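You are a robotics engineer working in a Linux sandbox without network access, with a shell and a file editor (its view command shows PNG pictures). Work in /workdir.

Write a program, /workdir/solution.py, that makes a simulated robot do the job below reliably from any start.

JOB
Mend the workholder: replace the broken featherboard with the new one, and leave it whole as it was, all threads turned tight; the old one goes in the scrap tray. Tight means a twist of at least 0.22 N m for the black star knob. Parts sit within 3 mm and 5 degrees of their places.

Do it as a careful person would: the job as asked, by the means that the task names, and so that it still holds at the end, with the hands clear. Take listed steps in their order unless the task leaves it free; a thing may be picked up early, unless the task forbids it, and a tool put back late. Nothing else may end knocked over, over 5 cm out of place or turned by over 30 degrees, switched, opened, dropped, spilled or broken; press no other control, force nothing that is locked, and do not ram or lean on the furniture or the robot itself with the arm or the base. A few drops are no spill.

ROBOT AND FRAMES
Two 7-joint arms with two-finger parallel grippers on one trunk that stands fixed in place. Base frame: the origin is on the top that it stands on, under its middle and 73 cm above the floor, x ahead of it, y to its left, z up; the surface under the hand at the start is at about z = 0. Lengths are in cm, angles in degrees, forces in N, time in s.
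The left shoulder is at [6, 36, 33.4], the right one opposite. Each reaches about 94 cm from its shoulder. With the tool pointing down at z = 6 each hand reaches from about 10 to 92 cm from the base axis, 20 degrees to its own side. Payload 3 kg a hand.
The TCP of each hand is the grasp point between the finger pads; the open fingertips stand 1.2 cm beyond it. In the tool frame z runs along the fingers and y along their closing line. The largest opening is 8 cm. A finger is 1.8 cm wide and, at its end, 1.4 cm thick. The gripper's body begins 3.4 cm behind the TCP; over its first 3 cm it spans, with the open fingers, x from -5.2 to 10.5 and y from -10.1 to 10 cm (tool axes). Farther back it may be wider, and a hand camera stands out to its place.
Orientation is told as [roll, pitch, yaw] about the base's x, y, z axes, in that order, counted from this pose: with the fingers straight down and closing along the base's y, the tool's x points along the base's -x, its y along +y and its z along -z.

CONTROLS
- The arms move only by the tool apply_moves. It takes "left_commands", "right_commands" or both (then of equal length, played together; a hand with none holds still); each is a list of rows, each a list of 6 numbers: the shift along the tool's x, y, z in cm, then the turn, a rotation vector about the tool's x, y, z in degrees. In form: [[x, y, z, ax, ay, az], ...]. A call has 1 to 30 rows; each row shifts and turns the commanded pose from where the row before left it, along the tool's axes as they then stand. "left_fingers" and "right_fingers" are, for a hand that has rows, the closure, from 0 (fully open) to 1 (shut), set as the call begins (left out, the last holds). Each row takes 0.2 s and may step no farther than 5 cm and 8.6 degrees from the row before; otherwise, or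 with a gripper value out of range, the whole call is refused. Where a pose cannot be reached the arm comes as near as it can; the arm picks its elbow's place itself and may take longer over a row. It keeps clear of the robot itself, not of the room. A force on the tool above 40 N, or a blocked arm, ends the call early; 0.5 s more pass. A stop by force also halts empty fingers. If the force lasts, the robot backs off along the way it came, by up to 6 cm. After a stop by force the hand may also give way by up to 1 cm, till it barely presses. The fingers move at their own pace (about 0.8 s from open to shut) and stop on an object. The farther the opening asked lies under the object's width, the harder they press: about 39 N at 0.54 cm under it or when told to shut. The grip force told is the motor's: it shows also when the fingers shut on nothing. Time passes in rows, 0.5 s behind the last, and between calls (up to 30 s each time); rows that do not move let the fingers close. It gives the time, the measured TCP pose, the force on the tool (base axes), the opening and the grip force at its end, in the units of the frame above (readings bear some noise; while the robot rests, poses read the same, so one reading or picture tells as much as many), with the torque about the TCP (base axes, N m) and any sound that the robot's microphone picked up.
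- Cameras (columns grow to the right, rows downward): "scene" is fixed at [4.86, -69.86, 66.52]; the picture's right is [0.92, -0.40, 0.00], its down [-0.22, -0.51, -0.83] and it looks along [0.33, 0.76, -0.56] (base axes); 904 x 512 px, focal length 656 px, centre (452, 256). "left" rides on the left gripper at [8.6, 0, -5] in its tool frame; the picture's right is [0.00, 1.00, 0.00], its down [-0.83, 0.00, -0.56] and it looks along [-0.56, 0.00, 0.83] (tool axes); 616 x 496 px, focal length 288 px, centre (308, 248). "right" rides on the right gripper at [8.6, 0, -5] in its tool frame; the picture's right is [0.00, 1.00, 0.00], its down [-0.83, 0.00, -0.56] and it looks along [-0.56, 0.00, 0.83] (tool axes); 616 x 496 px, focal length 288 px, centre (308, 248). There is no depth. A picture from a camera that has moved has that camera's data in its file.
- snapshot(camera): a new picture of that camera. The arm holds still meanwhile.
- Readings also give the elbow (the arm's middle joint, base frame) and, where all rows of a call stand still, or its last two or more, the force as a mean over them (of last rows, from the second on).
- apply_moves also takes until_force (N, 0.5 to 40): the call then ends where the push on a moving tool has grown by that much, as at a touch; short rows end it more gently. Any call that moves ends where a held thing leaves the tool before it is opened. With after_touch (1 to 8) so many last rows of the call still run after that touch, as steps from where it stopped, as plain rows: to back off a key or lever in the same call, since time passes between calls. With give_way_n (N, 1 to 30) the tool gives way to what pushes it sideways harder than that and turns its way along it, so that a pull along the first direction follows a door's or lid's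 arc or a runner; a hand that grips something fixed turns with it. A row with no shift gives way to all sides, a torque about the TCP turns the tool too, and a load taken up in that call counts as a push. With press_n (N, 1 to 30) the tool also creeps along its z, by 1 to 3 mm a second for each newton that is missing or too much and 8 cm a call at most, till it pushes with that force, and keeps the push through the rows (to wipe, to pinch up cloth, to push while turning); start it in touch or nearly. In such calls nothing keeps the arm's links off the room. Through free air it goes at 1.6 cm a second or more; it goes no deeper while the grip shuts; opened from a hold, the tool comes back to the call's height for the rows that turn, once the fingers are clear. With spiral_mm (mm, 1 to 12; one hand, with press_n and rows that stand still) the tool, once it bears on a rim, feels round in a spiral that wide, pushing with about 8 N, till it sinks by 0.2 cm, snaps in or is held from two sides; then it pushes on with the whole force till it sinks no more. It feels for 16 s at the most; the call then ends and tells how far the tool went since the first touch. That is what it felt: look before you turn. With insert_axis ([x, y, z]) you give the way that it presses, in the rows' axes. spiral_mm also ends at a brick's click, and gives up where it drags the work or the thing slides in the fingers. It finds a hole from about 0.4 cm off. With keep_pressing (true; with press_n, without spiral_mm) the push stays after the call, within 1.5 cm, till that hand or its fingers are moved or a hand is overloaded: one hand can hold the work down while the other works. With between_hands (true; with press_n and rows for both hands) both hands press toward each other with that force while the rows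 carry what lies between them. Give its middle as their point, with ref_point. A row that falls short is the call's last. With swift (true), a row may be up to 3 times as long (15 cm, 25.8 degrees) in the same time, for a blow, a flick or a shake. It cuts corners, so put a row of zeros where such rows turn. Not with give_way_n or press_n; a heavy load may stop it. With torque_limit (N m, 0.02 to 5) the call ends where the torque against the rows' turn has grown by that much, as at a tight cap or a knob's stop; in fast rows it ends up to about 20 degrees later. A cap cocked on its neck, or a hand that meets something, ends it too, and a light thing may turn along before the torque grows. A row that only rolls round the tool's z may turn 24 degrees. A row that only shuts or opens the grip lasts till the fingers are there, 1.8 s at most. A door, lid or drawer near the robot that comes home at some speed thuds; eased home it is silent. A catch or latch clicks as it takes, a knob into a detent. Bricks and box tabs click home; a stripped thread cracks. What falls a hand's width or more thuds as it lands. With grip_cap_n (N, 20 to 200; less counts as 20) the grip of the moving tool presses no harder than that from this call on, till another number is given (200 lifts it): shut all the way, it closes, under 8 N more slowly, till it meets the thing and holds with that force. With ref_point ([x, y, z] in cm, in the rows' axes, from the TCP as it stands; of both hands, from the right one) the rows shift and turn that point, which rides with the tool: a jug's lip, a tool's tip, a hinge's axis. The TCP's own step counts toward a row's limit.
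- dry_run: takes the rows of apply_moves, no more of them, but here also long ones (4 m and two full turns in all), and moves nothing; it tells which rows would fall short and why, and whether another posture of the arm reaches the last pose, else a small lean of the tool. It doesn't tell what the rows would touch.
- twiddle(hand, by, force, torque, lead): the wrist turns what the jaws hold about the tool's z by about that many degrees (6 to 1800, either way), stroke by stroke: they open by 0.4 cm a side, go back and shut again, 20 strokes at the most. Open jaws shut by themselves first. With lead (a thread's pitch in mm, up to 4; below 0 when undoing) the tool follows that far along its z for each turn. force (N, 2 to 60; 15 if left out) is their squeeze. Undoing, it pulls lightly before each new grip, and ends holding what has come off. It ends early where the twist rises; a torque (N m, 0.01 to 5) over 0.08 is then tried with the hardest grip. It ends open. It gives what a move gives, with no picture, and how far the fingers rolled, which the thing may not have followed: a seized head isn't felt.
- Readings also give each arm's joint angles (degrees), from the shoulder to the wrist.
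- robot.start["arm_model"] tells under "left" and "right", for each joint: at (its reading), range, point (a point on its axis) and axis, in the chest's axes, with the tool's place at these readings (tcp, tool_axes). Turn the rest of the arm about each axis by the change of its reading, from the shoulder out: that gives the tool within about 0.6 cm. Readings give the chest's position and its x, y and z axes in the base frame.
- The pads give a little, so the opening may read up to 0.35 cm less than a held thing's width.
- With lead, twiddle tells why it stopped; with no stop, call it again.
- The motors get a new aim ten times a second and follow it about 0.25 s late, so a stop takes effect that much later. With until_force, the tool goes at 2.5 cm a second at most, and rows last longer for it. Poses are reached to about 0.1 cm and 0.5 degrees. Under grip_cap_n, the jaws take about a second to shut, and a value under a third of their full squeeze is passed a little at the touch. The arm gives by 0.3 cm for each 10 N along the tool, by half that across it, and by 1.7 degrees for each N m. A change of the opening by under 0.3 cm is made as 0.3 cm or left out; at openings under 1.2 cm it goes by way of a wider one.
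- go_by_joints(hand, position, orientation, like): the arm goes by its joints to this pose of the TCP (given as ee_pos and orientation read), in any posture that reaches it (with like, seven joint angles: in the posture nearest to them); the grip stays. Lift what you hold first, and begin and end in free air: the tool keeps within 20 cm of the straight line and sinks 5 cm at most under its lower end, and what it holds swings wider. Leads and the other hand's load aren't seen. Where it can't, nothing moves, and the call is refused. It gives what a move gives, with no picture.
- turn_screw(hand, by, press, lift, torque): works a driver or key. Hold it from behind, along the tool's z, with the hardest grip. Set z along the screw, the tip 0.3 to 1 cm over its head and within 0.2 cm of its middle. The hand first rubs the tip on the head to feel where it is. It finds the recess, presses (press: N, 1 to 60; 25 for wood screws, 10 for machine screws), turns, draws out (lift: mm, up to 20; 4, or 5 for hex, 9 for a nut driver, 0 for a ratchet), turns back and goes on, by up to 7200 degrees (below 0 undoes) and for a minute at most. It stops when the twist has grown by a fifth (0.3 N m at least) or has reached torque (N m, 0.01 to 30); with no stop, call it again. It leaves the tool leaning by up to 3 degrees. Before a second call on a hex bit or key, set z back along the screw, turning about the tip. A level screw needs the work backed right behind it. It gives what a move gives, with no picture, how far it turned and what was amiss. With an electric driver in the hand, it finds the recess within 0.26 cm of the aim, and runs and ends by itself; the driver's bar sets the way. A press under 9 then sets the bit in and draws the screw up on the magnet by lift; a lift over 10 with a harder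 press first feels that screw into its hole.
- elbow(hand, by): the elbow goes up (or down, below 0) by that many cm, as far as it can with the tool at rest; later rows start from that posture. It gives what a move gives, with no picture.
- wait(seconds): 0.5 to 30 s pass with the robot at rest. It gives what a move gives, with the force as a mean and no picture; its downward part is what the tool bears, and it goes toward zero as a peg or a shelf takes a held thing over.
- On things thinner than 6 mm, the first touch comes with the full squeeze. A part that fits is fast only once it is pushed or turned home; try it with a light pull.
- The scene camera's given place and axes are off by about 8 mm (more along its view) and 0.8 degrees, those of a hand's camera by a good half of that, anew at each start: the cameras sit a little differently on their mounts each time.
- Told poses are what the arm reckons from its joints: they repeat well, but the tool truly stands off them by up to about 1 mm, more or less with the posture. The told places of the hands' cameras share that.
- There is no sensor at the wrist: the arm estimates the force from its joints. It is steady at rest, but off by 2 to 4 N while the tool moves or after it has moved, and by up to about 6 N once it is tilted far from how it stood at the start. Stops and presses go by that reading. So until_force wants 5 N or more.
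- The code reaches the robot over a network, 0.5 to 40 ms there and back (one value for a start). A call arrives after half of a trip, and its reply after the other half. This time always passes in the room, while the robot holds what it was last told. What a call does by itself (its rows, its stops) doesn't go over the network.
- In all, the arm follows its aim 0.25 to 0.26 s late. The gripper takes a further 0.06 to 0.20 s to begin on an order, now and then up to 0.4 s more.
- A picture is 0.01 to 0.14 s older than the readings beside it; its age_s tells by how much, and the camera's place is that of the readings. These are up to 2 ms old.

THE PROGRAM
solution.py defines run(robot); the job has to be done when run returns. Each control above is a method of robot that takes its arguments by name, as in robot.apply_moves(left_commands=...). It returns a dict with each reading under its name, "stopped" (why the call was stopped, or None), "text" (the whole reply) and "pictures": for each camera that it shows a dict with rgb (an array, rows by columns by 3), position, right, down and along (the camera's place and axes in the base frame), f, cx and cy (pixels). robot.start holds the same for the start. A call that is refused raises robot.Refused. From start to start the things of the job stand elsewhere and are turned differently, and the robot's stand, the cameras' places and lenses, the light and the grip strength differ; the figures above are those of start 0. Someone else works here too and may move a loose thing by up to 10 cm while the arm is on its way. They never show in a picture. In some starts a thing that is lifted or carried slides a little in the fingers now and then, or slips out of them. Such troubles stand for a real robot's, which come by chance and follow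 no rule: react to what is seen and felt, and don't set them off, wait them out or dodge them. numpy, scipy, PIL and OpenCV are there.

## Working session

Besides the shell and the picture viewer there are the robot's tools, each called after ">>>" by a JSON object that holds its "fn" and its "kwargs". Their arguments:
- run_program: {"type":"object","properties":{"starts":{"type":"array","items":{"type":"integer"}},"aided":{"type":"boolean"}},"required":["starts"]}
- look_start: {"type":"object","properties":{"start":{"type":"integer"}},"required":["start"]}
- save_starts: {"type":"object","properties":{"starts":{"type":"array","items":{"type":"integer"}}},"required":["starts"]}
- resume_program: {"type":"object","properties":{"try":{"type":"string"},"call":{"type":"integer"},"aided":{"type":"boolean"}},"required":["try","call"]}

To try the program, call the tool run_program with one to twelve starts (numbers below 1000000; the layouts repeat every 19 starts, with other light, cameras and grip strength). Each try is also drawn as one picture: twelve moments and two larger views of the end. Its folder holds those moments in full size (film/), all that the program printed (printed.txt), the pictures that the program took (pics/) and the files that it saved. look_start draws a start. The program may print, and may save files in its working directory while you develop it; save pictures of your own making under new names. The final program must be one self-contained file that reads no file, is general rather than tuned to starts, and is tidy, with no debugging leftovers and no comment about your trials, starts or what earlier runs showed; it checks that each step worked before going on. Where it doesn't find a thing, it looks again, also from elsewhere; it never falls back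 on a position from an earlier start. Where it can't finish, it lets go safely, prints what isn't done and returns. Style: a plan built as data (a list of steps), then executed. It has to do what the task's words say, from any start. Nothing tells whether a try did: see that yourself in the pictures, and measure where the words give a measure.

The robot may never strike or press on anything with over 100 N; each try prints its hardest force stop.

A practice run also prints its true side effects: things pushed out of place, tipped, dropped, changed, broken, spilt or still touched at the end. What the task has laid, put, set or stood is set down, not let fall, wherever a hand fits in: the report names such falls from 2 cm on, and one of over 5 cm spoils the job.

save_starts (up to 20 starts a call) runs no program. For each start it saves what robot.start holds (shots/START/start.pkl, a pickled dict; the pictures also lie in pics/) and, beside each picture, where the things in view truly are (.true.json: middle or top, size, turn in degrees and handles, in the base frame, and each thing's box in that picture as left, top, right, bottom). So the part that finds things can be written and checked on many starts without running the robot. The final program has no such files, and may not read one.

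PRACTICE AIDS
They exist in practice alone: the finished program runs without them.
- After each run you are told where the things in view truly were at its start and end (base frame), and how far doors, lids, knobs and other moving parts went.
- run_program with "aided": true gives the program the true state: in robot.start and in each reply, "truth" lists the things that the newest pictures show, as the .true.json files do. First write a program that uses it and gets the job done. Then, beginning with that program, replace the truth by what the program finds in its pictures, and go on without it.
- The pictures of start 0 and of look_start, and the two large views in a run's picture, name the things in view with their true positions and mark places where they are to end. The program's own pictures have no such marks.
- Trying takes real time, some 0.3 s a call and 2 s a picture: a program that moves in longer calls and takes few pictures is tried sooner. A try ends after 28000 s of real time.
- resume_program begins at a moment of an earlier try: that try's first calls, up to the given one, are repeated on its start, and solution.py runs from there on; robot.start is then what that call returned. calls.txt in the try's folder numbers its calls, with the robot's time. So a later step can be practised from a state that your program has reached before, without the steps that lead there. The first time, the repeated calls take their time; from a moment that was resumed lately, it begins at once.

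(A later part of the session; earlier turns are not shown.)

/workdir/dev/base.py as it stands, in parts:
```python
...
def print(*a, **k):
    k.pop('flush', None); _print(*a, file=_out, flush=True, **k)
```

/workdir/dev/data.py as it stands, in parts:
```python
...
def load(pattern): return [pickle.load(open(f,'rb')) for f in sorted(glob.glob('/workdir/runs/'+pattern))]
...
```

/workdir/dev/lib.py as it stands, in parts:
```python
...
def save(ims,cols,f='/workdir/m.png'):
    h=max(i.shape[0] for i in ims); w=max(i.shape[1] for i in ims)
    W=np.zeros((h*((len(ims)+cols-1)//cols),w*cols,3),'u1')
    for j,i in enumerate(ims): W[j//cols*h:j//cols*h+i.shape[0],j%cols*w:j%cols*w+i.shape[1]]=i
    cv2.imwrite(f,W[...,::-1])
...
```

```bash
cd /workdir && sed -n 1360,1804p solution.py
```

```text
# ---------------------------------------------------------------- doing the job

FOUND = 0.55         # the rating from which a thing counts as seen
SURE = 0.75          # from which no second look is needed
FAINT = 0.48         # and from which a find is worth a try when there is no better one
AT_ITS_PLACE = 0.25  # how much the colour counts where a thing is expected
STROKE = 240.0       # the turn of one stroke on a knob
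TIGHT = 0.5          # N m asked for at the wrist, well above the least that counts as tight
ATTEMPTS = 8
LOOKOUTS = ((0, 0, 22), (35, 0, 22), (0, 70, 5), (0, -70, 5), (0, 0, 0), (35, -70, 5))   # swing, roll and tilt


class Job:
    """The steps of the plan, and the moves that they are made of."""

    def __init__(self, robot):
        self.robot = robot
        self.arms = [Arm(robot, side) for side in ("left", "right")]
        self.scene = Scene(self.arms)
        self.setbacks = 0   # how often the present step has failed

    # ---- moving about

    def move(self, arm, goal):
        """Takes a hand up, across and down through free air."""
        if arm.parked:
            self.steer(arm, arm.lookout(), 3.5)
        if length(step_between(arm.aim, goal)) < 1.5:
            return
        start, legs = self.scene.crossing(arm, goal)
        if start[2, 3] > arm.aim[2, 3]:
            self.steer(arm, start, 3)
        for end, joints in legs:
            stopped = arm.swing(end, joints)
            self.check_grip(arm)
            if stopped or arm.settle() > 1:
                arm.balked.append(goal)
                raise Trouble(f"the {arm.side} hand did not arrive")
        if end[2, 3] > goal[2, 3]:
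            self.steer(arm, goal, 3)

    def rest(self, arm):
        if not arm.parked:
            self.move(arm, arm.lookout())
            self.steer(arm, arm.parking, 3.5)

    def travel(self, arm, goal):
        """Moves a hand, with the other one out of the way."""
        for other in self.arms:
            if other is not arm:
                self.rest(other)
        self.move(arm, goal)

    def steer(self, arm, goal, stride=2.0):
        """Goes straight to a pose where nothing is expected to be in the way, and corrects any miss."""
        for _ in range(2):
            stopped = arm.glide(goal, stride)
            self.check_grip(arm)
            if stopped:
                raise Trouble(f"the {arm.side} hand was stopped")
            if arm.settle() < SLOP:
                return

    def feel(self, arm, goal, stride, force):
        """Goes straight to a pose, ready to stop at a touch; tells whether there was one."""
        stopped = arm.glide(goal, stride, until_force=force)
        self.check_grip(arm)
        return bool(stopped)

    def lift(self, arm):
        self.steer(arm, hovering(arm.aim), 1.2 if arm.part else 2.5)

    def back_off(self, arm, play=PLAY):
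        """Opens the fingers a little and takes them away, slanted ones first along their length."""
        arm.release(arm.opening + play)
        if lean(arm.aim) < 170:
            self.steer(arm, arm.aim @ pose(z=-9 * length(arm.aim[:2, 2])))
        self.lift(arm)

    def check_grip(self, arm):
        """Notes a part that has left the fingers as lying right under them."""
        part = arm.part
        if part and ("left the tool" in (arm.reply["stopped"] or "") or arm.opening < arm.pinch - 0.8):
            frame = arm.tool @ arm.grasp
            frame = pose(*frame[:2, 3], 0, heading(frame[:, 0]))
            part.frame, part.dropped, arm.part = shifted(frame, z=-self.scene.fall(part, frame)), True, None
            raise Trouble(f"the {part.name} left the fingers")

    # ---- looking

    def view_of(self, arm, thing, wish):
        """A view of a thing from near the wished pose, or None if the arm can get none."""
        viewpoint = self.scene.viewpoint(arm, thing, wish)[1]
        if viewpoint is None:
            return None
        self.travel(arm, viewpoint)
        return arm.look(self.scene.blocks(thing))

    @staticmethod
    def over(arm, thing, height, turn=0.0):
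        """The pose of a hand right over a thing, turned from the middle of its range."""
        return arm.tool_at(*arm.polar(thing.middle), height, MIDDLE_ROLL + turn)

    def watcher(self, thing):
        """The arm that can best look at a thing."""
        return min(self.arms, key=lambda arm: 5 * (not arm.calibrated)
                   + self.scene.viewpoint(arm, thing, self.over(arm, thing, 24))[0])

    def find_on_studs(self, views, part, height):
        """The part's best pose on its studs, and its rating; near the given height it is taken to be there."""
        seat, kind = self.scene.seat(part), part.kind
        spins = span(30, 5) if kind is KNOB else (0, 180) if kind.period == 360 else (0,)
        guesses = around(seat, [0], [0], np.arange(0, STUD_TOP - seat[2, 3] + 0.2, 0.2), [0], [0], spins)
        tilt, swing = 3 * (kind.size > 5), 3 * (kind is KNOB)
        frame, score = search(views, kind, guesses, (0.12, 0.12, 0.12, 0, 0, swing),
                              (0.1, 0.1, 0.5, tilt, tilt, 1 + swing), AT_ITS_PLACE)
        if abs(frame[2, 3] - height) < 0.5:
            yaw = heading(frame[:, 0])
            frame = pose(*seat[:2, 3], height, yaw - wrapped(yaw - heading(seat[:, 0]), 180) * (kind is not KNOB))
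        return frame, score * (apart(frame, seat) < 0.6)

    def sight(self, arm, thing, wish):
        """Looks at a thing from near the wished pose, and tells whether it is still where it was."""
        view, before = self.view_of(arm, thing, wish), thing.frame
        if view is None:
            raise Trouble(f"no view of the {thing.name}")
        if thing.on_studs:
            frame, score = self.find_on_studs([view], thing, before[2, 3])
        else:
            spin = (span(30, 5) if thing.kind is KNOB else span(3, 1.5)) * (thing.kind is not WASHER)
            guesses = around(before, span(1.2, 0.3), span(1.2, 0.3), [0], [0], [0], np.unique(spin))
            swing = 5 * (thing.kind is not WASHER)
            frame, score = search([view], thing.kind, guesses, (0.2, 0.2, 0, 0, 0, swing / 2.5),
                                  (1, 1, 0, 0, 0, swing), AT_ITS_PLACE)
            rests = [pose(z=height) for height in {0.0, round(before[2, 3], 1)}]
            moved, better = lying_about([view], thing.kind, before[:3, 3], 13, self.scene.barred(thing), rests)
            if better > score + 0.07 and apart(moved, frame) > 0.5:
                frame, score = moved, better
        if score < FOUND:
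            self.hunt(thing)
            return False
        self.scene.locate(thing, frame)
        return apart(frame, before) < 2 and abs(frame[2, 3] - before[2, 3]) < 0.3

    def look_round(self, part, *radii):
        """Looks from three sides for a part that may lie anyhow; notes its likeliest pose and gives the rating."""
        scene, arm = self.scene, self.watcher(part)
        self.attune(arm)
        wishes = [self.over(arm, part, 24, turn) @ pose(5) for turn in (-100, 0, 100)]
        views = [view for view in (self.view_of(arm, part, wish) for wish in wishes) if view]
        if not views:
            return 0.0
        frame = refine(views, part.kind.shape, part.frame, (1, 1, 0, 0, 0, 5))[0]
        finds = [] if part.on_studs else [(frame, rating(views, part.kind, frame[None])[0] - 0.03)]
        part.on_studs = False
        for radius in radii:
            ground = scene.ground_for(part, radius)
            finds.append(fallen(views, part.kind, ground, part.middle, radius, scene.barred(part)))
            if finds[-1][1] > SURE:
                break
        frame, score = max(finds, key=lambda find: find[1])
        if apart(part.frame, scene.plate.frame) < 25:
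            threaded, as_good = self.find_on_studs(views, part, part.seat[2, 3])
            if as_good > max(score - 0.08, FOUND):
                frame, score, part.on_studs = threaded, as_good, True
        if score > FAINT - 0.08:
            scene.locate(part, frame)
        return score

    def hunt(self, thing):
        """Looks for a thing that is not at its place: round about first, then all over the table."""
        if not isinstance(thing, Part):
            return self.survey([thing])
        last, score = thing.frame, self.look_round(thing, 11, 26)
        if score > SURE and apart(thing.frame, last) < 9:
            return
        best = (min(score, FOUND), thing.frame)
        try:
            while True:
                best = max(best, (self.look_round(thing, 5), thing.frame), key=lambda find: find[0])
                thing.ghosts += (thing.middle,)
                if best[0] > FOUND or len(thing.ghosts) > 3 or self.scan([thing], thing.kind.rests):
                    break
        finally:
            thing.frame, thing.ghosts = best[1], ()
        if best[0] < FAINT:
            raise Trouble(f"the {thing.name} is not found")

    def scan(self, things, rests=(np.eye(4),)):
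        """Looks for things from high above, from more and more places; gives those that were not found."""
        scene, views, finds = self.scene, [], {thing: [] for thing in things}
        for number, lookout in enumerate(LOOKOUTS):
            for arm in [self.holder] if self.holder else self.arms:
                self.travel(arm, arm.lookout(*lookout))
                views.append(arm.look())
            for thing in list(finds):
                for view in views:
                    view.veil(view.own + scene.blocks(thing))
                nearby = number < 2 and scene.plate.frame is not None
                area = (scene.plate.middle, 45) if nearby else (np.array([40.0, 0, 0]), 85)
                finds[thing] += [lying_about([view], thing.kind, *area, scene.barred(thing), rests)
                                 for view in views[-2:]]
                scores = [borne_out(views, thing.kind, *find) for find in finds[thing]]
                if max(scores) > 0.78 - 0.03 * number:
                    scene.locate(thing, finds.pop(thing)[int(np.argmax(scores))][0])
                elif thing is scene.plate:
                    break
            if not finds:
                break
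        return list(finds)

    def survey(self, things=None):
        """Finds the things on the table; only the leaflet can be done without."""
        scene = self.scene
        missing = self.scan(things or (scene.plate, scene.leaflet, scene.tray, scene.parts["new featherboard"]))
        if missing and missing != [scene.leaflet]:
            raise Trouble(f"the {missing[0].name} is nowhere to be seen")

    def calibrate(self, arm, thing):
        """Measures how the camera sits on the hand, and with that the thing, from views all round it."""
        whole = thing is self.scene.plate and self.scene.in_place(self.scene.parts["orange featherboard"])
        kind = ASSEMBLY if whole else thing.kind
        views, alone = [], []
        for turn, aside in ((90, 7), (90, -7), (0, 0), (-90, -7), (-90, 7)):
            view = self.view_of(arm, thing, self.over(arm, thing, 19, turn) @ pose(-2, aside))
            if view:
                guesses = around(thing.frame, span(2, 0.5), span(2, 0.5), span(1.8, 0.6), [0], [0], [0])
                frame, score = search([view], kind, guesses, (0.3, 0.3, 0.4, 0.6, 0.6, 1.5), (1, 1, 1, 1, 1, 2), 0)
                if score > FOUND:
                    views.append(view)
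                    alone.append(frame)
        if len(views) < 4:
            raise Trouble(f"too few good views of the {thing.name}")
        frame = thing.frame @ twists(np.mean([step_between(thing.frame, one) for one in alone], 0) * (1, 1, 0, 0, 0, 1))
        mount = twists(np.mean([step_between(view.camera, frame @ inverse(one) @ view.camera)
                                for view, one in zip(views, alone)], 0))
        for view in views:
            view.camera = view.camera @ mount
        for reaches in ((8, 6, 4, 3, 2), (2, 2, 2)):
            self.scene.locate(thing, frame)
            for view in views:
                view.veil(view.own + self.scene.blocks(thing))
            frame, correction = refine(views, kind.shape, frame, (1, 1, 0, 0, 0, 3), reaches,
                                       (0.6, 0.6, 1, 0.7, 0.7, 0.7))
            mount = mount @ correction
        if min(edge_match([view], kind, frame[None])[0] for view in views) < FOUND:
            raise Trouble(f"the views of the {thing.name} do not agree")
        self.scene.locate(thing, frame)
        arm.mount, arm.calibrated = arm.mount @ mount, True
        if thing is self.scene.plate:
            self.scene.measurer = arm

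    def remeasure(self, arm, view):
        """Corrects the workholder's place by a view that shows enough of it."""
        plate = self.scene.plate
        if view and view.share_seen(PLATE, plate.frame) > 0.15:
            frame = refine([view], PLATE.shape, plate.frame, (0.2, 0.2, 0, 0, 0, 0.3), (5, 3, 2, 2))[0]
            self.scene.locate(plate, frame)
            self.scene.measurer = arm

    def attune(self, arm, for_studs=False):
        """Makes an arm ready for fine work, by the workholder or else by a long part in its reach."""
        scene = self.scene
        if not arm.calibrated:
            things = [scene.plate] + [part for part in scene.parts.values()
                                      if not part.on_studs and part.kind.size > 5 and lean(part.frame) < LEVEL]
            thing = min(things, key=lambda thing: max(abs(arm.polar(thing.middle)[0] - 46), 22))
            if thing is not scene.plate:
                view = self.view_of(arm, thing, self.over(arm, thing, 30))
                if view:
                    frame, score = lying_about([view], thing.kind, thing.frame[:3, 3], 13, scene.barred(thing))
                    scene.locate(thing, frame if score > FOUND else thing.frame)
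            self.calibrate(arm, thing)
        if for_studs and arm is not scene.measurer:
            self.remeasure(arm, self.view_of(arm, scene.plate, self.over(arm, scene.plate, 17)))

    def look_in_hand(self, arm):
        """Measures how the held part sits in the fingers, and the workholder if that lies below."""
        view, kind = arm.look(with_part=False), arm.part.kind
        camera, view.camera = view.camera, inverse(view.tool) @ view.camera
        best = (0.0, None)
        for slide, swing in ((1.25, 9 * (kind.size > 5)), (3.0, 45)):
            along = span(slide + 7 * (kind.size > 5), 0.25)
            guesses = around(arm.grasp, along, [0], np.arange(-0.5, slide, 0.25), [0], span(swing, 3), [0])
            tilt = min(swing, 1)
            grasp, score = search([view], kind, guesses, (0.15, 0.05, 0.15, 0.5 * tilt, 2 * tilt, 0.5),
                                  (0.5, 0.1, 0.5, tilt, 4 * tilt, 1), colour=0)
            best = (score, grasp) if score > best[0] + 0.08 else best
            if best[0] > 0.62:
                break
        if best[0] < 0.45:
            raise Trouble(f"the {arm.part.name} does not sit in the fingers as it should")
        arm.grasp, view.camera = best[1], camera
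        if apart(view.tool, self.scene.plate.frame) < 8:
            self.remeasure(arm, view.veil(arm.in_the_way(view.tool) + self.scene.blocks(self.scene.plate)))

    # ---- taking and putting

    def drag_clear(self, part):
        """Slides a part that the fingers cannot get round into the open, under their tips."""
        haul = None if part.on_studs else self.scene.haul(part)
        if haul is None:
            raise Trouble(f"there is no way to take the {part.name}")
        arm, tool, shift = haul
        self.attune(arm)
        arm.fingers(0)
        self.travel(arm, hovering(tool))
        self.steer(arm, shifted(tool, z=2.5), 1.5)
        if self.feel(arm, shifted(tool, z=-1), 0.3, 6):
            arm.press(5, [arm.aim] * 5 + line_to(arm.aim, shifted(arm.aim, *shift + 0.8 * unit(shift)), 0.2))
            part.frame = shifted(part.frame, *shift)
        self.lift(arm)
        self.hunt(part)

    def approach(self, part, target):
        """Puts open fingers round a part, ready for the way to its target; gives the arm."""
        for _ in range(5):
            hold, stopover = self.scene.route(part, target)
            if hold is None:
                self.drag_clear(part)
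                continue
            arm, arm.stopover = hold.arm, stopover
            self.attune(arm, part.on_studs or (target == "studs" and not stopover))
            if lean(part.frame) > LEVEL or self.sight(arm, part, hovering(part.frame @ inverse(hold.grasp))):
                break
        else:
            raise Trouble(f"the {part.name} is not where it was")
        tool = part.frame @ inverse(hold.grasp)
        if part.on_studs:
            tool[2, 3] = max(tool[2, 3], LOWEST_OVER_STUDS)
        points = part.kind.shape.points(inverse(tool) @ part.frame)
        top = points[np.abs(points[:, 0]) < 1.5, 2].min()
        near = tool @ pose(z=min(top - 2, (5 - tool[2, 3]) / tool[2, 2], -0.5))
        arm.fingers(part.width(hold.grasp) + PLAY)
        self.travel(arm, hovering(near))
        self.steer(arm, near, 1.5)
        if self.feel(arm, tool, 0.4, 9) and np.linalg.norm((arm.tool - tool)[:3, 3]) > 0.35:
            arm.balked.append(tool)
            raise Trouble(f"something is in the way of the {part.name}")
        return arm

    @staticmethod
    def grip(arm, part):
        width = part.width(inverse(arm.aim) @ part.frame)
        arm.fingers(0)
        arm.pinch = arm.opening
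        if not -0.6 < arm.pinch - width < (0.6 if part.kind is KNOB else 0.15):
            raise Trouble(f"the fingers did not get the {part.name}, or not it alone")

    def take(self, part, target):
        """Picks a part up for the way to its target; gives the arm."""
        arm = self.approach(part, target)
        if part.on_studs and part.kind is KNOB:
            self.unscrew(arm, part)
        else:
            self.grip(arm, part)
        from_studs, part.on_studs, part.dropped = part.on_studs, False, False
        arm.part, arm.grasp = part, inverse(arm.tool) @ part.frame
        if from_studs and self.feel(arm, hovering(arm.aim), 0.5, 25):
            raise Trouble(f"the {part.name} does not come off the studs")
        if not from_studs:
            self.lift(arm)
        return arm

    def let_go(self, arm, play=PLAY):
        part, frame = arm.part, arm.tool @ arm.grasp
        if self.scene.fall(part, frame) > 3.5:
            raise Trouble(f"nothing bears the {part.name}")
        part.frame, arm.part = frame, None
        self.back_off(arm, play)

    def bring_over(self, arm, target, places):
        """Carries the held part to above the best of the places, and looks how it is held; gives that place."""
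        for measured in (False, True):
            place = self.scene.berth(arm, arm.part, arm.grasp, target, places)[1]
            if place is None:
                raise Trouble(f"the {arm.part.name} cannot go to the {target} as it is held")
            if not measured or np.linalg.norm(step_between(hovering(place @ inverse(arm.grasp)), arm.aim)) > 6:
                self.travel(arm, hovering(place @ inverse(arm.grasp)))
            if not measured:
                plate = self.scene.plate.frame
                self.look_in_hand(arm)
                drift = self.scene.plate.frame @ inverse(plate) if target == "studs" else np.eye(4)
                places = by_cost((cost + np.abs(frame - place).sum(), drift @ frame) for cost, frame in places)
        return place

    def set_down(self, arm, target, places):
        """Lowers the held part on to one of the places till it touches, and lets go."""
        part = arm.part
        place = self.bring_over(arm, target, places)
        tool, leaning = place @ inverse(arm.grasp), LEVEL < lean(place) < 180 - LEVEL
        self.scene.doubtful.append(block(circle(3, *place[:2, 3], 8), 0, 9))
        self.steer(arm, hovering(tool))
        self.steer(arm, shifted(tool, z=3.5), 1.5)
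        blocked = self.feel(arm, shifted(tool, z=0.8), 0.5, 9) and arm.tool[2, 3] > tool[2, 3] + 1.1
        if (blocked or not self.feel(arm, shifted(tool, z=-1.0), 0.2, 6)) and not leaning:
            raise Trouble(f"the {part.name} did not come to rest where it should")
        self.scene.doubtful.pop()
        self.let_go(arm, TRAY_PLAY if target == "tray" else PLAY)
        part.frame = shifted(place, z=-self.scene.fall(part, place))
        if leaning:
            self.hunt(part)

    def unload(self, arm):
        """Feels the held part down on to a free place, however it sits in the fingers, and lets go."""
        part, frame = arm.part, arm.tool @ arm.grasp
        rest = shifted(frame, *-frame[:2, 3], -part.kind.shape.points(frame)[:, 2].min())
        place = self.scene.berth(arm, part, arm.grasp, "table", self.scene.places(part, "table", rest))[1]
        if place is not None and self.setbacks < ATTEMPTS - 2:
            self.travel(arm, hovering(place @ inverse(arm.grasp)))
        for force in (7, 12):
            if self.scene.fall(part, arm.tool @ arm.grasp) > 0.4:
                self.feel(arm, shifted(arm.aim, z=-arm.aim[2, 3]), 0.3, force)
        self.let_go(arm)

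    def slide_on(self, arm):
        """Lowers the held part over the studs; a knob only on to the stud's tip."""
        part = arm.part
        places = self.scene.places(part, "studs")
        if part.kind is KNOB:
            wound_back = MIDDLE_ROLL + arm.sense * 0.4 * STROKE
            places = by_cost((abs(arm.joints_for(frame @ inverse(arm.grasp))[6] - wound_back) / 10, frame)
                             for _, frame in places)
        place = self.bring_over(arm, "studs", places)
        seat = place @ inverse(arm.grasp)
        tip = shifted(seat, z=STUD_TOP - place[2, 3])
        self.steer(arm, hovering(tip))
        self.steer(arm, shifted(tip, z=0.9), 0.8)
        drift = 0.7 * (arm.aim - arm.tool)[:2, 3]
        self.feel(arm, shifted(tip, *drift, 0.4), 0.2, 8)
        self.feel(arm, shifted(arm.aim, z=-1.2), 0.15, 8)
        sunk = tip[2, 3] - arm.tool[2, 3]
        if (sunk < -0.05 or self.setbacks % 2) if part.kind is KNOB else sunk < 0.5:
            arm.press(8, spiral_mm=4)
            self.check_grip(arm)
        if part.kind is KNOB:
            return
        if arm.tool[2, 3] > tip[2, 3] - 0.5:
            raise Trouble(f"the {part.name} did not go over the studs")
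        depth = max(seat[2, 3] - 0.2, LOWEST_OVER_STUDS)
        if arm.tool[2, 3] > depth + 0.3:
            self.feel(arm, shifted(arm.aim, z=depth - arm.aim[2, 3]), 0.4, 14)
        if arm.tool[2, 3] > max(seat[2, 3] + 0.8, 5.1):
            arm.press(10, give_way_n=3)
```

```bash
cd /workdir && python3 - <<'E'
import json,glob
from PIL import Image
fs=sorted(glob.glob('runs/040_start318/pics/*.png'))[-8:]
W=Image.new('RGB',(616*4//1,496*2))
for i,f in enumerate(fs):
    W.paste(Image.open(f),((i%4)*616,(i//4)*496))
    j=json.load(open(f[:-4]+'.json')); print(f,{k:j[k] for k in j if k in('position','along','right','clock','time')})
W.resize((1848,744)).save('/tmp/v318.png')
E
sed -n 941,1359p solution.py; sed -n 1935,2010p solution.py
```

```text
runs/040_start318/pics/286_left.png {'position': [40.41, -13.07, 18.55], 'right': [1.0, -0.0001, -0.0043], 'along': [-0.0037, -0.5618, -0.8273]}
runs/040_start318/pics/293_left.png {'position': [40.48, 13.98, 18.55], 'right': [1.0, -0.0001, -0.0036], 'along': [-0.0031, -0.5628, -0.8266]}
runs/040_start318/pics/302_left.png {'position': [40.39, 13.84, 18.76], 'right': [0.9999, 0.0107, 0.0046], 'along': [0.0097, -0.545, -0.8384]}
runs/040_start318/pics/304_left.png {'position': [29.87, 1.98, 18.61], 'right': [-0.4988, -0.8668, -0.0002], 'along': [-0.4851, 0.2793, -0.8287]}
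runs/040_start318/pics/313_left.png {'position': [36.27, -3.85, 29.11], 'right': [-0.4909, -0.8711, -0.0018], 'along': [-0.4882, 0.2769, -0.8277]}
runs/040_start318/pics/315_left.png {'position': [33.98, 10.7, 29.01], 'right': [0.9428, -0.3335, -0.0025], 'along': [-0.1902, -0.5315, -0.8255]}
runs/040_start318/pics/317_left.png {'position': [11.02, -6.95, 29.02], 'right': [0.1662, 0.9861, -0.0021], 'along': [0.5517, -0.0947, -0.8286]}
runs/040_start318/pics/329_left.png {'position': [51.02, -27.71, 6.63], 'right': [0.1847, 0.9793, 0.0834], 'along': [0.9163, -0.2023, 0.3455]}
# ---------------------------------------------------------------- the things of the job

HOVER = 13.5               # height of the TCP between moves, clear of the whole stack
LOWEST_OVER_STUDS = 3.97   # any lower, and the gripper's body meets the studs
LEVEL = 4.0                # the lean up to which a part lies level
PLAY = 1.3                 # how much wider than a part the open fingers stand
TRAY_PLAY = 0.7            # and how much between the walls of the tray
NO_WAY = 100.0             # the cost of what cannot be done

STUD_BLOCKS = [block(rectangle(x - 0.8, x + 0.8, -0.8, 0.8), 0, STUD_TOP) for x in STUDS]
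FULL_STACK = [block(rectangle(-6.5, 13.4, -2.7, 2.7), 0, 6.6), block(rectangle(-6.2, 6.2, -2.2, 2.2), 0, 10.1)]
WALLS = [block(rectangle(-200, -57, -200, 200), 0, 100), block(rectangle(-200, 200, 38, 200), 0, 100)]
TABLE = [block(circle(300, count=4), -50, 0)]


@dataclass(eq=False)
class Thing:
    """Something on the table, with its pose as last seen."""
    name: str
    kind: Kind
    frame: np.ndarray = None
    on_studs: bool = False
    ghosts: tuple = ()        # places where it has just been looked for in vain

    @property
    def middle(self):
        return placed(self.frame, self.kind.middle)

    def blocks(self):
        return [] if self.frame is None else blocks_at(self.frame, self.kind.shape.blocks)


@dataclass(eq=False)
class Part(Thing):
    """A part of the workholder, and how the fingers take it."""
    seat: np.ndarray = None   # its place in the workholder's frame
    waist: float = 0.0        # height of the middle of the gripped faces
    hold: float = 0.0         # height of the TCP in the plain grip
    turns: int = 2            # how many ways round it can be gripped
    shifts: tuple = (0.0,)    # where along its x it can be gripped
    fussy: bool = False       # whether it goes on the studs only in a plain grip
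    berth: np.ndarray = None  # the place on the table that is kept free for it
    dropped: bool = False     # whether it came to its place by a fall

    def width(self, grasp):
        return float(np.ptp(self.kind.shape.points(grasp)[:, 1]))

    @cached_property
    def grips(self):
        """The poses that the tool can have in the part's frame, and their costs: 0 for a plain grip."""
        pinches = [(0.0, pose(yaw=360 * turn / self.turns)) for turn in range(self.turns)]
        if self.kind is KNOB:
            pinches += [(1.5, frame @ pose(yaw=30)) for _, frame in pinches]
        elif self.kind is not WASHER:
            pinches += [(1.5, frame @ pose(roll=90)) for _, frame in pinches]
        tilts = [(0.01 * abs(tilt), pose(pitch=180 + tilt)) for tilt in range(-180, 180, 15)]
        depths = [(3 * abs(back), pose(z=self.waist - self.hold - back)) for back in (0, 0.3, 0.65, 1, -0.6)]
        spots = [(0.4 * abs(x), pose(x, z=self.waist)) for x in self.shifts]
        ways = list(itertools.product(spots, pinches, tilts, depths))
        return (np.array([np.linalg.multi_dot([frame for _, frame in way]) for way in ways]),
                np.array([sum(cost for cost, _ in way) for way in ways]))


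@dataclass(eq=False)
class Hold:
    """A way to take a part: with which arm, and the part's pose in its tool's axes."""
    cost: float
    arm: Arm
    grasp: np.ndarray
    plain: bool


def make_parts():
    board = dict(waist=0.7, shifts=(0.0, 2.0, 4.0, 7.0, -2.0, -4.0))
    parts = [
        Part("broken featherboard", OLD_BOARD, seat=pose(z=1.8), hold=1.75, **board),
        Part("new featherboard", NEW_BOARD, seat=pose(z=1.8), hold=1.75, fussy=True, **board),
        Part("spacer", SPACER, seat=pose(z=3.2), waist=1.0, hold=1.6, shifts=(0.0, 3.0, -3.0)),
        Part("orange featherboard", ORANGE_BOARD, seat=pose(z=5.2), hold=1.4, **board),
    ]
    for end, x in zip(("rear", "front"), STUDS):
        parts.append(Part(f"{end} washer", WASHER, seat=pose(x, z=6.6), waist=0.4, hold=1.35, turns=24))
        parts.append(Part(f"{end} knob", KNOB, seat=pose(x, z=7.4), waist=2.05, hold=2.2, turns=6, fussy=True))
    for part in parts:
        part.on_studs = part.kind is not NEW_BOARD
    return {part.name: part for part in parts}


def hovering(tool):
    return shifted(tool, z=max(HOVER - tool[2, 3], 2.0))


def by_cost(options):
    return sorted(options, key=lambda option: option[0])


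def cheapest(options, extra):
    """The option for which its own cost, listed with it in rising order, plus extra is least."""
    best = (NO_WAY, None)
    for cost, option in options:
        if cost >= best[0]:
            break
        best = min(best, (cost + extra(option), option), key=lambda pair: pair[0])
    return best


class Scene:
    """Where everything is, and where the hands can go."""

    def __init__(self, arms):
        self.arms = arms
        self.plate = Thing("workholder", PLATE)
        self.leaflet = Thing("leaflet", LEAFLET)
        self.tray = Thing("scrap tray", TRAY)
        self.parts = make_parts()
        self.doubtful = []     # blocks where setting down has not worked
        self.measurer = None   # the arm that last measured the workholder; the arms disagree a little

    def seat(self, part):
        return self.plate.frame @ part.seat

    def locate(self, thing, frame):
        """Notes where a thing is; what is on the studs goes with the workholder."""
        if thing is self.plate:
            for part in self.parts.values():
                if part.on_studs:
                    part.frame = frame @ (part.seat if part.frame is None else inverse(thing.frame) @ part.frame)
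        elif thing.kind.period == 180 and thing.frame is not None and frame[:, 0] @ thing.frame[:, 0] < 0:
            frame = frame @ pose(yaw=180)
        thing.frame = frame

    def in_place(self, part):
        wrong_way = part.kind.period == 360 and part.frame[:, 0] @ self.plate.frame[:, 0] < 0
        return part.on_studs and part.frame[2, 3] < part.seat[2, 3] + 0.3 and not wrong_way

    def in_tray(self, part):
        points = part.kind.shape.points(inverse(self.tray.frame) @ part.frame)
        return bool((np.abs(points) < (12.2, 5.7, 3.0)).all())

    def blocks(self, but=None, workholder=True):
        """The blocks of everything on the table, but for one thing and perhaps the workholder."""
        left_out = [but] + [arm.part for arm in self.arms]
        things = [self.leaflet, self.tray] + [part for part in self.parts.values() if workholder or not part.on_studs]
        blocks = [planes for thing in things if thing not in left_out for planes in thing.blocks()]
        if workholder and self.plate.frame is not None and but is not self.plate:
            blocks += self.plate.blocks() + blocks_at(self.plate.frame, STUD_BLOCKS)
        return blocks

    def barred(self, thing):
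        """Blocks in which a thing's middle is not: its ghosts, the other things, and what is out of bounds."""
        twins = [other.middle for other in self.parts.values() if other is not thing and other.frame is not None
                 and other.kind is thing.kind]
        columns = [block(circle(2.2, *place[:2], 8), -1, 100) for place in [*thing.ghosts, *twins]]
        return columns + self.bounds(None) + self.blocks(thing) * (thing is not self.tray)

    def ground_for(self, part, reach):
        """What a part can have come to lie on, with the places where it cannot be raised out of sight."""
        barred = self.bounds(None)
        if self.leaflet.frame is not None:
            barred += blocks_at(self.leaflet.frame, [block(rectangle(-20, 20, -8.5, 8.5), 0, 100)])
        return Ground(self.blocks(part) + barred, part.middle, reach + part.kind.size)

    def fall(self, part, frame):
        """How far the part would drop from this pose."""
        ground = Ground(self.blocks(part), frame[:3, 3], 15)
        return -float(ground.lift_for(part.kind.shape.points(frame)))

    def walls(self):
        return [] if self.plate.frame is None else blocks_at(self.plate.frame, WALLS)

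    def robot(self, arm):
        """What of the robot itself an arm has to keep away from, or with no arm a part."""
        blocks = [block(circle(5 if arm else 8, count=8), 0, 100)]
        for other in self.arms:
            blocks.append(block(circle(10.3, *other.shoulder[:2], 12), 0, 45))
            if arm and other is not arm:
                blocks.append(block(circle(12.5, *other.shoulder[:2], 12), 22, 70))
                blocks.append(block(circle(14, *other.parking[:2, 3], 8), other.parking[2, 3] - 4, 120))
        return blocks

    def bounds(self, arm):
        return self.walls() + self.robot(arm)

    @staticmethod
    def hindrance(arm, tool, opening, blocks, give=0.0):
        """The cost of having the hand at a pose and on the way to it: 0 if easy, NO_WAY if it cannot be."""
        way = np.array([tool, hovering(tool), tool @ pose(z=-3)])
        strain = arm.strain(way[:2]).max()
        fingers = placed(tool, finger_points(opening))
        if strain > 1 or fingers[:, 2].min() < 0.1 - 2 * give:
            return NO_WAY
        finger_gap = clearance(fingers, blocks)
        body_gap = hull_gap = clearance(placed_at_each(way, BODY).reshape(-1, 3), blocks + TABLE)
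        if body_gap < 2 or lean(tool) < SLANTED:
            hull_gap = clearance(np.vstack([arm.hull(frame) for frame in way]), blocks + TABLE)
        if hull_gap < 0.4 or finger_gap < 0.1 - give:
            return NO_WAY
        cramp = 2 * max(0, 2 - body_gap) if body_gap > 0.2 else 10 + 4 * max(0, 2 - hull_gap)
        balked = sum(apart(failed, tool) < 3 and failed[:, 0] @ tool[:, 0] > 0.9 for failed in arm.balked)
        return 4 * strain ** 2 + cramp + 6 * max(0, 0.6 - finger_gap) + 5 * balked

    def holds(self, part, frame, on_studs, margin=5.0):
        """The ways to take the part at frame that cost at most a margin more than the best, in order."""
        tools, odd = part.grips
        placings = frame @ tools
        slant, skew = 180 - lean(placings), np.degrees(np.arcsin(np.clip(np.abs(placings[:, 2, 1]), 0, 1)))
        backward = (part.kind.period == 360) & (tools[:, 0, 0] > 0)
        costs = odd + 0.14 * slant + 0.1 * skew + 0.7 * backward
        usable = (odd == 0) if on_studs else (slant < 53) & (skew < 12 + 2 * part.kind.size)
        others = self.blocks(part, not on_studs)
        blocks = {arm: others + self.bounds(arm) for arm in self.arms}
        holds, best = [], NO_WAY
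        for i in sorted(np.flatnonzero(usable), key=costs.__getitem__):
            if costs[i] > best + margin:
                break
            grasp = inverse(tools[i])
            closing = placed(placings[i], finger_points(part.width(grasp) + 0.5))
            if clearance(placed(tools[i], BODY), part.kind.shape.blocks) < 0.3 or clearance(closing, others) < 0.1:
                continue
            for arm in self.arms:
                cost = costs[i] + 2 * (not arm.calibrated) + 0.5 * (arm is not self.measurer)
                cost += self.hindrance(arm, placings[i], part.width(grasp) + PLAY, blocks[arm])
                if cost < NO_WAY:
                    holds.append(Hold(cost, arm, grasp, odd[i] == 0))
                    best = min(best, cost)
        return sorted(holds, key=lambda hold: hold.cost)

    def lies_ready(self, part):
        """Whether a part lies upright on the table, where it is easy to take."""
        flat = lean(part.frame) < LEVEL and part.frame[2, 3] < TRAY_FLOOR / 2
        return flat and any(hold.plain and hold.cost < 2 for hold in self.holds(part, part.frame, False, 2))

    def places(self, part, target, rest=np.eye(4)):
        """The poses at which the part may end on the studs, in the tray or on the table, with their costs."""
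        if target == "studs":
            yaws = np.arange(0, 360, part.kind.period or 15)
            return [(2.0 * (part.kind is SPACER and yaw > 0), self.seat(part) @ pose(yaw=yaw)) for yaw in yaws]
        if target == "tray":
            return [(abs(x), self.tray.frame @ pose(x, yaw=yaw) @ pose(-part.kind.middle[0], z=TRAY_FLOOR) @ lying)
                    for x in (0, 0.8, -0.8) for yaw in (0, 180) for lying in part.kind.rests[:2]]
        yaws = np.arange(0, 360, 30) if lean(rest) > LEVEL or part.kind.size > 5 else np.arange(0, 360, 60)
        spots = grid(span(42, 2) + 3, np.arange(-32, 25, 2), [0], [0], [0], yaws)
        spots = spots[length(spots[:, :2] - (3, 0)) < 43]
        frames = self.plate.frame @ twists(spots) @ rest
        in_reach = np.any([np.abs(arm.polar(frames[:, :3, 3])[0] - 53) < 22 for arm in self.arms], axis=0)
        points = placed_at_each(frames, part.kind.shape.edges[::7, 0])
        kept = [planes for other in self.parts.values() if other.on_studs and other is not part
                and other.berth is not None for planes in blocks_at(other.berth, other.kind.shape.blocks)]
        ground = Ground(self.blocks(part) + self.bounds(None) + self.doubtful + kept, self.plate.middle, 60, 0.6)
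        room = ground.room_round(points)
        costs = (0.06 * length(spots[:, :2]) + 0.3 * np.abs(np.sin(np.radians(spots[:, 5])))
                 + 0.1 * np.maximum(spots[:, 1], 0) + 0.6 * np.maximum(5 + 7 * (lean(rest) > LEVEL) - room, 0))
        usable = in_reach & (room > 3) & (points[..., 0].min(1) > 8)
        return [(costs[i], frames[i]) for i in np.argsort(costs) if usable[i]]

    def berth(self, arm, part, grasp, target, places):
        """The best of the places for a part held with this grasp: (cost, place)."""
        blocks = self.blocks(part, target != "studs") + self.bounds(arm)
        if target != "studs":
            blocks += blocks_at(self.plate.frame, FULL_STACK)
        opening = part.width(grasp) + (TRAY_PLAY if target == "tray" else PLAY)
        if not places:
            return NO_WAY, None
        costs, frames = (np.array(column) for column in zip(*places))
        tools = frames @ inverse(grasp)
        strain = arm.strain(tools)
        usable = np.flatnonzero((strain < 1) & (lean(tools) > 100))
        least = costs + 4 * strain ** 2
        cost, best = cheapest(((least[i], i) for i in usable[np.argsort(least[usable])]),
                              lambda i: costs[i] - least[i] + self.hindrance(arm, tools[i], opening, blocks, 0.4))
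        return (cost, frames[best]) if cost < NO_WAY / 2 else (NO_WAY, None)

    def reserve(self, parts):
        """Keeps a place on the table for each part, so that the small ones leave room for the large."""
        for part in sorted(parts, key=lambda part: -part.kind.size):
            places = self.places(part, "table")
            hold = self.direct(part, self.holds(part, part.frame, True), "table", places)[1]
            part.berth = hold and self.berth(hold.arm, part, hold.grasp, "table", places)[1]

    def direct(self, part, holds, target, places):
        """The best of the holds for taking the part straight to one of the places: (cost, hold)."""
        options = [(hold.cost, hold) for hold in holds if hold.plain or not (part.fussy and target == "studs")]
        return cheapest(options, lambda hold: self.berth(hold.arm, part, hold.grasp, target, places)[0])

    def route(self, part, target):
        """The hold to take the part with, and the places to put it down at on the way, if that is needed."""
        tipped = lean(part.frame)
        toppled = tipped > LEVEL and not part.on_studs
        if toppled and target != "tray":
            return self.righting(part)
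        holds, places = self.holds(part, part.frame, part.on_studs), self.places(part, target)
        cost, hold = self.direct(part, holds, target, places)
        if target == "table" or cost < 7 + 5 * toppled:
            return hold, None
        if toppled and tipped < 180 - LEVEL:
            return (hold, None) if hold else self.righting(part)

        def by_way_of(frame):
            first = self.direct(part, holds[:6], "table", [(0.0, frame)])[0]
            return first if first >= NO_WAY else first + self.direct(
                part, self.holds(part, frame, False, 1.5), target, places)[0]

        free = self.places(part, "table", part.kind.rests[int(tipped > 90)])
        longer, stopover = cheapest(free[:4500:23], by_way_of)
        if longer + 3 < cost:
            return self.direct(part, holds[:6], "table", [(0.0, stopover)])[1], [(0.0, stopover)]
        if hold:
            return hold, None
        nearer = by_cost((cost - 2 * frame[:, 0] @ places[0][1][:, 0] + 2, frame) for cost, frame in free
                         if apart(frame, part.frame) > 8 or frame[:, 0] @ part.frame[:, 0] < 0.9)
        return self.direct(part, holds, "table", nearer)[1], nearer

    def righting(self, part):
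        """The hold and the places on the table that leave a toppled part most nearly upright."""
        kind = part.kind
        tools = np.array([pose(pitch=pitch, roll=roll) @ DOWN for pitch, roll in grid(span(75, 2.5), span(40, 5))])
        tools = tools[lean(tools) > 102]
        body = placed_at_each(tools, BODY)[..., 2].min(1)
        options = []
        for hold in self.holds(part, part.frame, False, 20):
            frames = tools @ hold.grasp
            underside = placed_at_each(frames, kind.shape.edges[::3, 0])[..., 2].min(1)
            fingers = placed_at_each(tools, finger_points(part.width(hold.grasp) + PLAY))[..., 2].min(1)
            floor = np.minimum(underside, fingers)
            left = lean(frames) if 180 in kind.rolls else 90 - np.abs(90 - lean(frames))
            stage = np.searchsorted(kind.tips, left + 8)
            height = placed_at_each(frames, kind.middle[None])[:, 0, 2] - floor
            costs = (30 * stage + 0.15 * np.abs(left - np.unique(np.abs(kind.rolls))[stage]) + height
                     + 0.05 * (180 - lean(tools)) + 2 * np.maximum(2 + floor - body, 0))
            costs += NO_WAY * ((body < floor + 0.5) | (fingers < underside - 0.6) | ((stage > 0) & (height > 4)))
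            for level in np.unique(stage[costs < NO_WAY]):
                best = np.where(stage == level, costs, NO_WAY).argmin()
                options.append((hold.cost + costs[best], (level, hold, shifted(frames[best], z=-floor[best]))))
        failures = np.zeros(len(kind.rolls))
        for _, (level, hold, rest) in by_cost(options):
            if failures[level] < 10:
                places = [(cost, frame) for cost, frame in self.places(part, "table", shifted(rest, *-rest[:2, 3]))
                          if frame[:, 0] @ part.frame[:, 0] < 0.6]
                if self.berth(hold.arm, part, hold.grasp, "table", places)[1] is not None:
                    return hold, places
                failures[level] += 1
        return None, None

    def haul(self, part):
        """How to slide a hemmed-in part to where it can be taken: the arm, its pose on the part, and the shift."""
        middle, ground, facing = part.middle, self.ground_for(part, 22), heading(self.plate.frame[:, 0])
        points = middle + (part.kind.shape.points(part.frame) - middle) * (0.85, 0.85, 1)
        top = Ground(part.blocks(), middle, 8)
        blocks = {arm: self.blocks(part) + self.bounds(arm) for arm in self.arms}

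        def hindrance(arm, tool, shift=(0, 0, 0)):
            return self.hindrance(arm, shifted(tool, *shift), 0, blocks[arm])

        hands = []
        for x, yaw, tilt in grid((0, 4, -4) if part.kind.size > 5 else [0], range(0, 360, 15), span(40, 10)):
            spot = middle + x * part.frame[:3, 0]
            tool = pose(*spot[:2], top.under(spot) + 1.4, facing + yaw, tilt) @ DOWN
            hands += [(hindrance(arm, tool) + 0.1 * abs(tilt) + 0.5 * abs(x) + 2 * (not arm.calibrated), (arm, tool))
                      for arm in self.arms]
        hands, options = by_cost(hands)[:20], []
        for way, distance in grid(range(0, 360, 30), (1, 2, 4, 7, 10, 14, 20)):
            shift = distance * pose(yaw=facing + way)[:3, 0]
            lifts = ground.lift_for(points + np.linspace(0, shift, 20)[:, None])
            if lifts[1:].max() < max(lifts[0], 0) + 0.4:
                cost, hand = cheapest(hands, lambda hand: max(hindrance(*hand, shift / 2), hindrance(*hand, shift)))
                options += [(0.25 * distance + cost / 2, (*hand, shift))] if hand else []

        def taking(option):
            holds = self.holds(part, shifted(part.frame, *option[2]), False, 0)
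            return holds[0].cost if holds else NO_WAY

        return cheapest(by_cost(options), taking)[1]

    def viewpoint(self, arm, thing, wish):
        """A pose near the wished one from which the hand's camera sees the thing well: (cost, pose)."""
        hiding = self.blocks(thing, workholder=thing is not self.plate)
        blocks = self.blocks() + self.bounds(arm)
        points = thing.kind.shape.points(thing.frame)
        points = points[points[:, 2] > points[:, 2].mean() - 0.01][::3]
        aside = (0, 5, -5, 10, -10, 17, -17)
        moves = grid(aside, aside, (0, 6, 14), (0, 40, -40, 90, -90, 180))
        costs = 0.1 * np.linalg.norm(moves[:, :3], axis=1) + 0.01 * np.abs(moves[:, 3])
        options = ((costs[i], shifted(turned(wish, wish[:3, 3], moves[i, 3]), *moves[i, :3]))
                   for i in np.argsort(costs))

        def extra(tool):
            cost = self.hindrance(arm, tool, arm.opening, blocks)
            return cost if cost >= NO_WAY else cost + 10 * max(0, 0.75 - arm.share_in_sight(tool, points, hiding))

        return cheapest(options, extra)

    def crossing(self, arm, goal):
        """The lowest clear way to a goal by the joints: the pose where it begins, and its legs as (pose, angles)."""
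        groups = (self.blocks() + self.walls() + TABLE, self.robot(arm))
        points = np.vstack([BODY, finger_points(arm.opening)])
        if arm.part:
            points = np.vstack([points, arm.part.kind.shape.points(arm.grasp)])

        def gaps(tools):
            return np.array([clearance(placed_at_each(tools, points).reshape(-1, 3), blocks) for blocks in groups])

        wanted = np.minimum(gaps(np.array([arm.aim, goal])) - 0.3, (2, 0))
        options = []
        for arch, height in itertools.product((0, 15, 30), (0, HOVER, 17, 22, 30, 38)):
            start, end = (shifted(tool, z=max(height - tool[2, 3], 0)) for tool in (arm.aim, goal))
            first = arm.joints_for(start, arm.joints) if height > arm.aim[2, 3] else arm.joints
            last = arm.joints_for(end)
            middle = (first + last) / 2 - (0, arch, 0, 0, 0, 0, 0)
            tools = arm.tools_at(np.vstack([np.linspace(first, middle, 20), np.linspace(middle, last, 20)]))
            if arch and arm.strain(tools[20]) > 0.5:
                continue
            shortfall = np.maximum(wanted - gaps(tools), 0) @ (4, 0.5)
            legs = [(tools[20], middle)] * (arch > 0) + [(end, last)]
            options.append((shortfall + 0.01 * height + 0.05 * arch, (start, legs)))
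            if shortfall == 0:
                break
        return by_cost(options)[0][1]



    def scrap(self, part):
        scene, tray = self.scene, self.scene.tray
        if self.holder or not scene.in_tray(part) or self.to_lay_again(part):
            arm = self.carry(part, "tray")
            self.sight(arm, tray, pose(*tray.frame[:2, 3], 18, heading(tray.frame[:, 0])) @ DOWN)
            self.set_down(arm, "tray", scene.places(part, "tray"))
        arm = min(self.arms, key=lambda arm: 20 * (not arm.calibrated) + apart(arm.aim, part.frame))
        self.sight(arm, tray, self.over(arm, tray, 18))
        self.sight(arm, part, arm.aim)
        if not scene.in_tray(part):
            raise Trouble(f"the {part.name} is not in the tray")

    def fit(self, part):
        if not self.scene.in_place(part) or self.to_lay_again(part):
            arm = self.carry(part, "studs")
            self.slide_on(arm)
            self.let_go(arm)
            part.frame, part.on_studs = self.scene.seat(part), True
            self.sight(arm, part, arm.aim)
        if not self.scene.in_place(part):
            raise Trouble(f"the {part.name} is not in its place")

    def screw_on(self, knob):
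        if knob.on_studs:
            arm = self.approach(knob, "studs")
        else:
            arm = self.carry(knob, "studs")
            self.slide_on(arm)
            self.start_thread(arm, knob)
        self.screw_down(arm, knob)
        self.twist_tight(arm, knob)
        knob.frame = self.scene.seat(knob)
        self.sight(arm, knob, arm.aim)
        if not self.scene.in_place(knob):
            raise Trouble(f"the {knob.name} is not in its place")

    def empty_hands(self):
        if self.holder:
            self.unload(self.holder)

    def withdraw(self):
        for arm in self.arms:
            self.rest(arm)

    def recover(self, part=None):
        """Brings the hands up into free air, and finds out what has become of the part."""
        for arm in self.arms:
            if arm.aim[2, 3] > HOVER - 0.5:
                continue
            if not arm.part:
                self.back_off(arm)
            elif self.feel(arm, hovering(arm.aim), 0.4, 25):
                self.let_go(arm)
        if part and self.setbacks % 2 == 0:
            self.empty_hands()
        if part and self.setbacks == 4:
            self.scan([self.scene.leaflet, self.scene.tray])
        if part and not self.holder:
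            self.hunt(part)

    def attempt(self, action, *names):
        """Does a step, trying again after trouble; gives the last trouble if it never worked."""
        parts = [self.scene.parts[name] for name in names]
        for self.setbacks in range(ATTEMPTS):
            try:
                if self.setbacks:
                    self.recover(*parts)
                getattr(self, action)(*parts)
                return None
            except (Trouble, ValueError, self.robot.Refused) as error:
                trouble = error
        return trouble


PLAN = [
```

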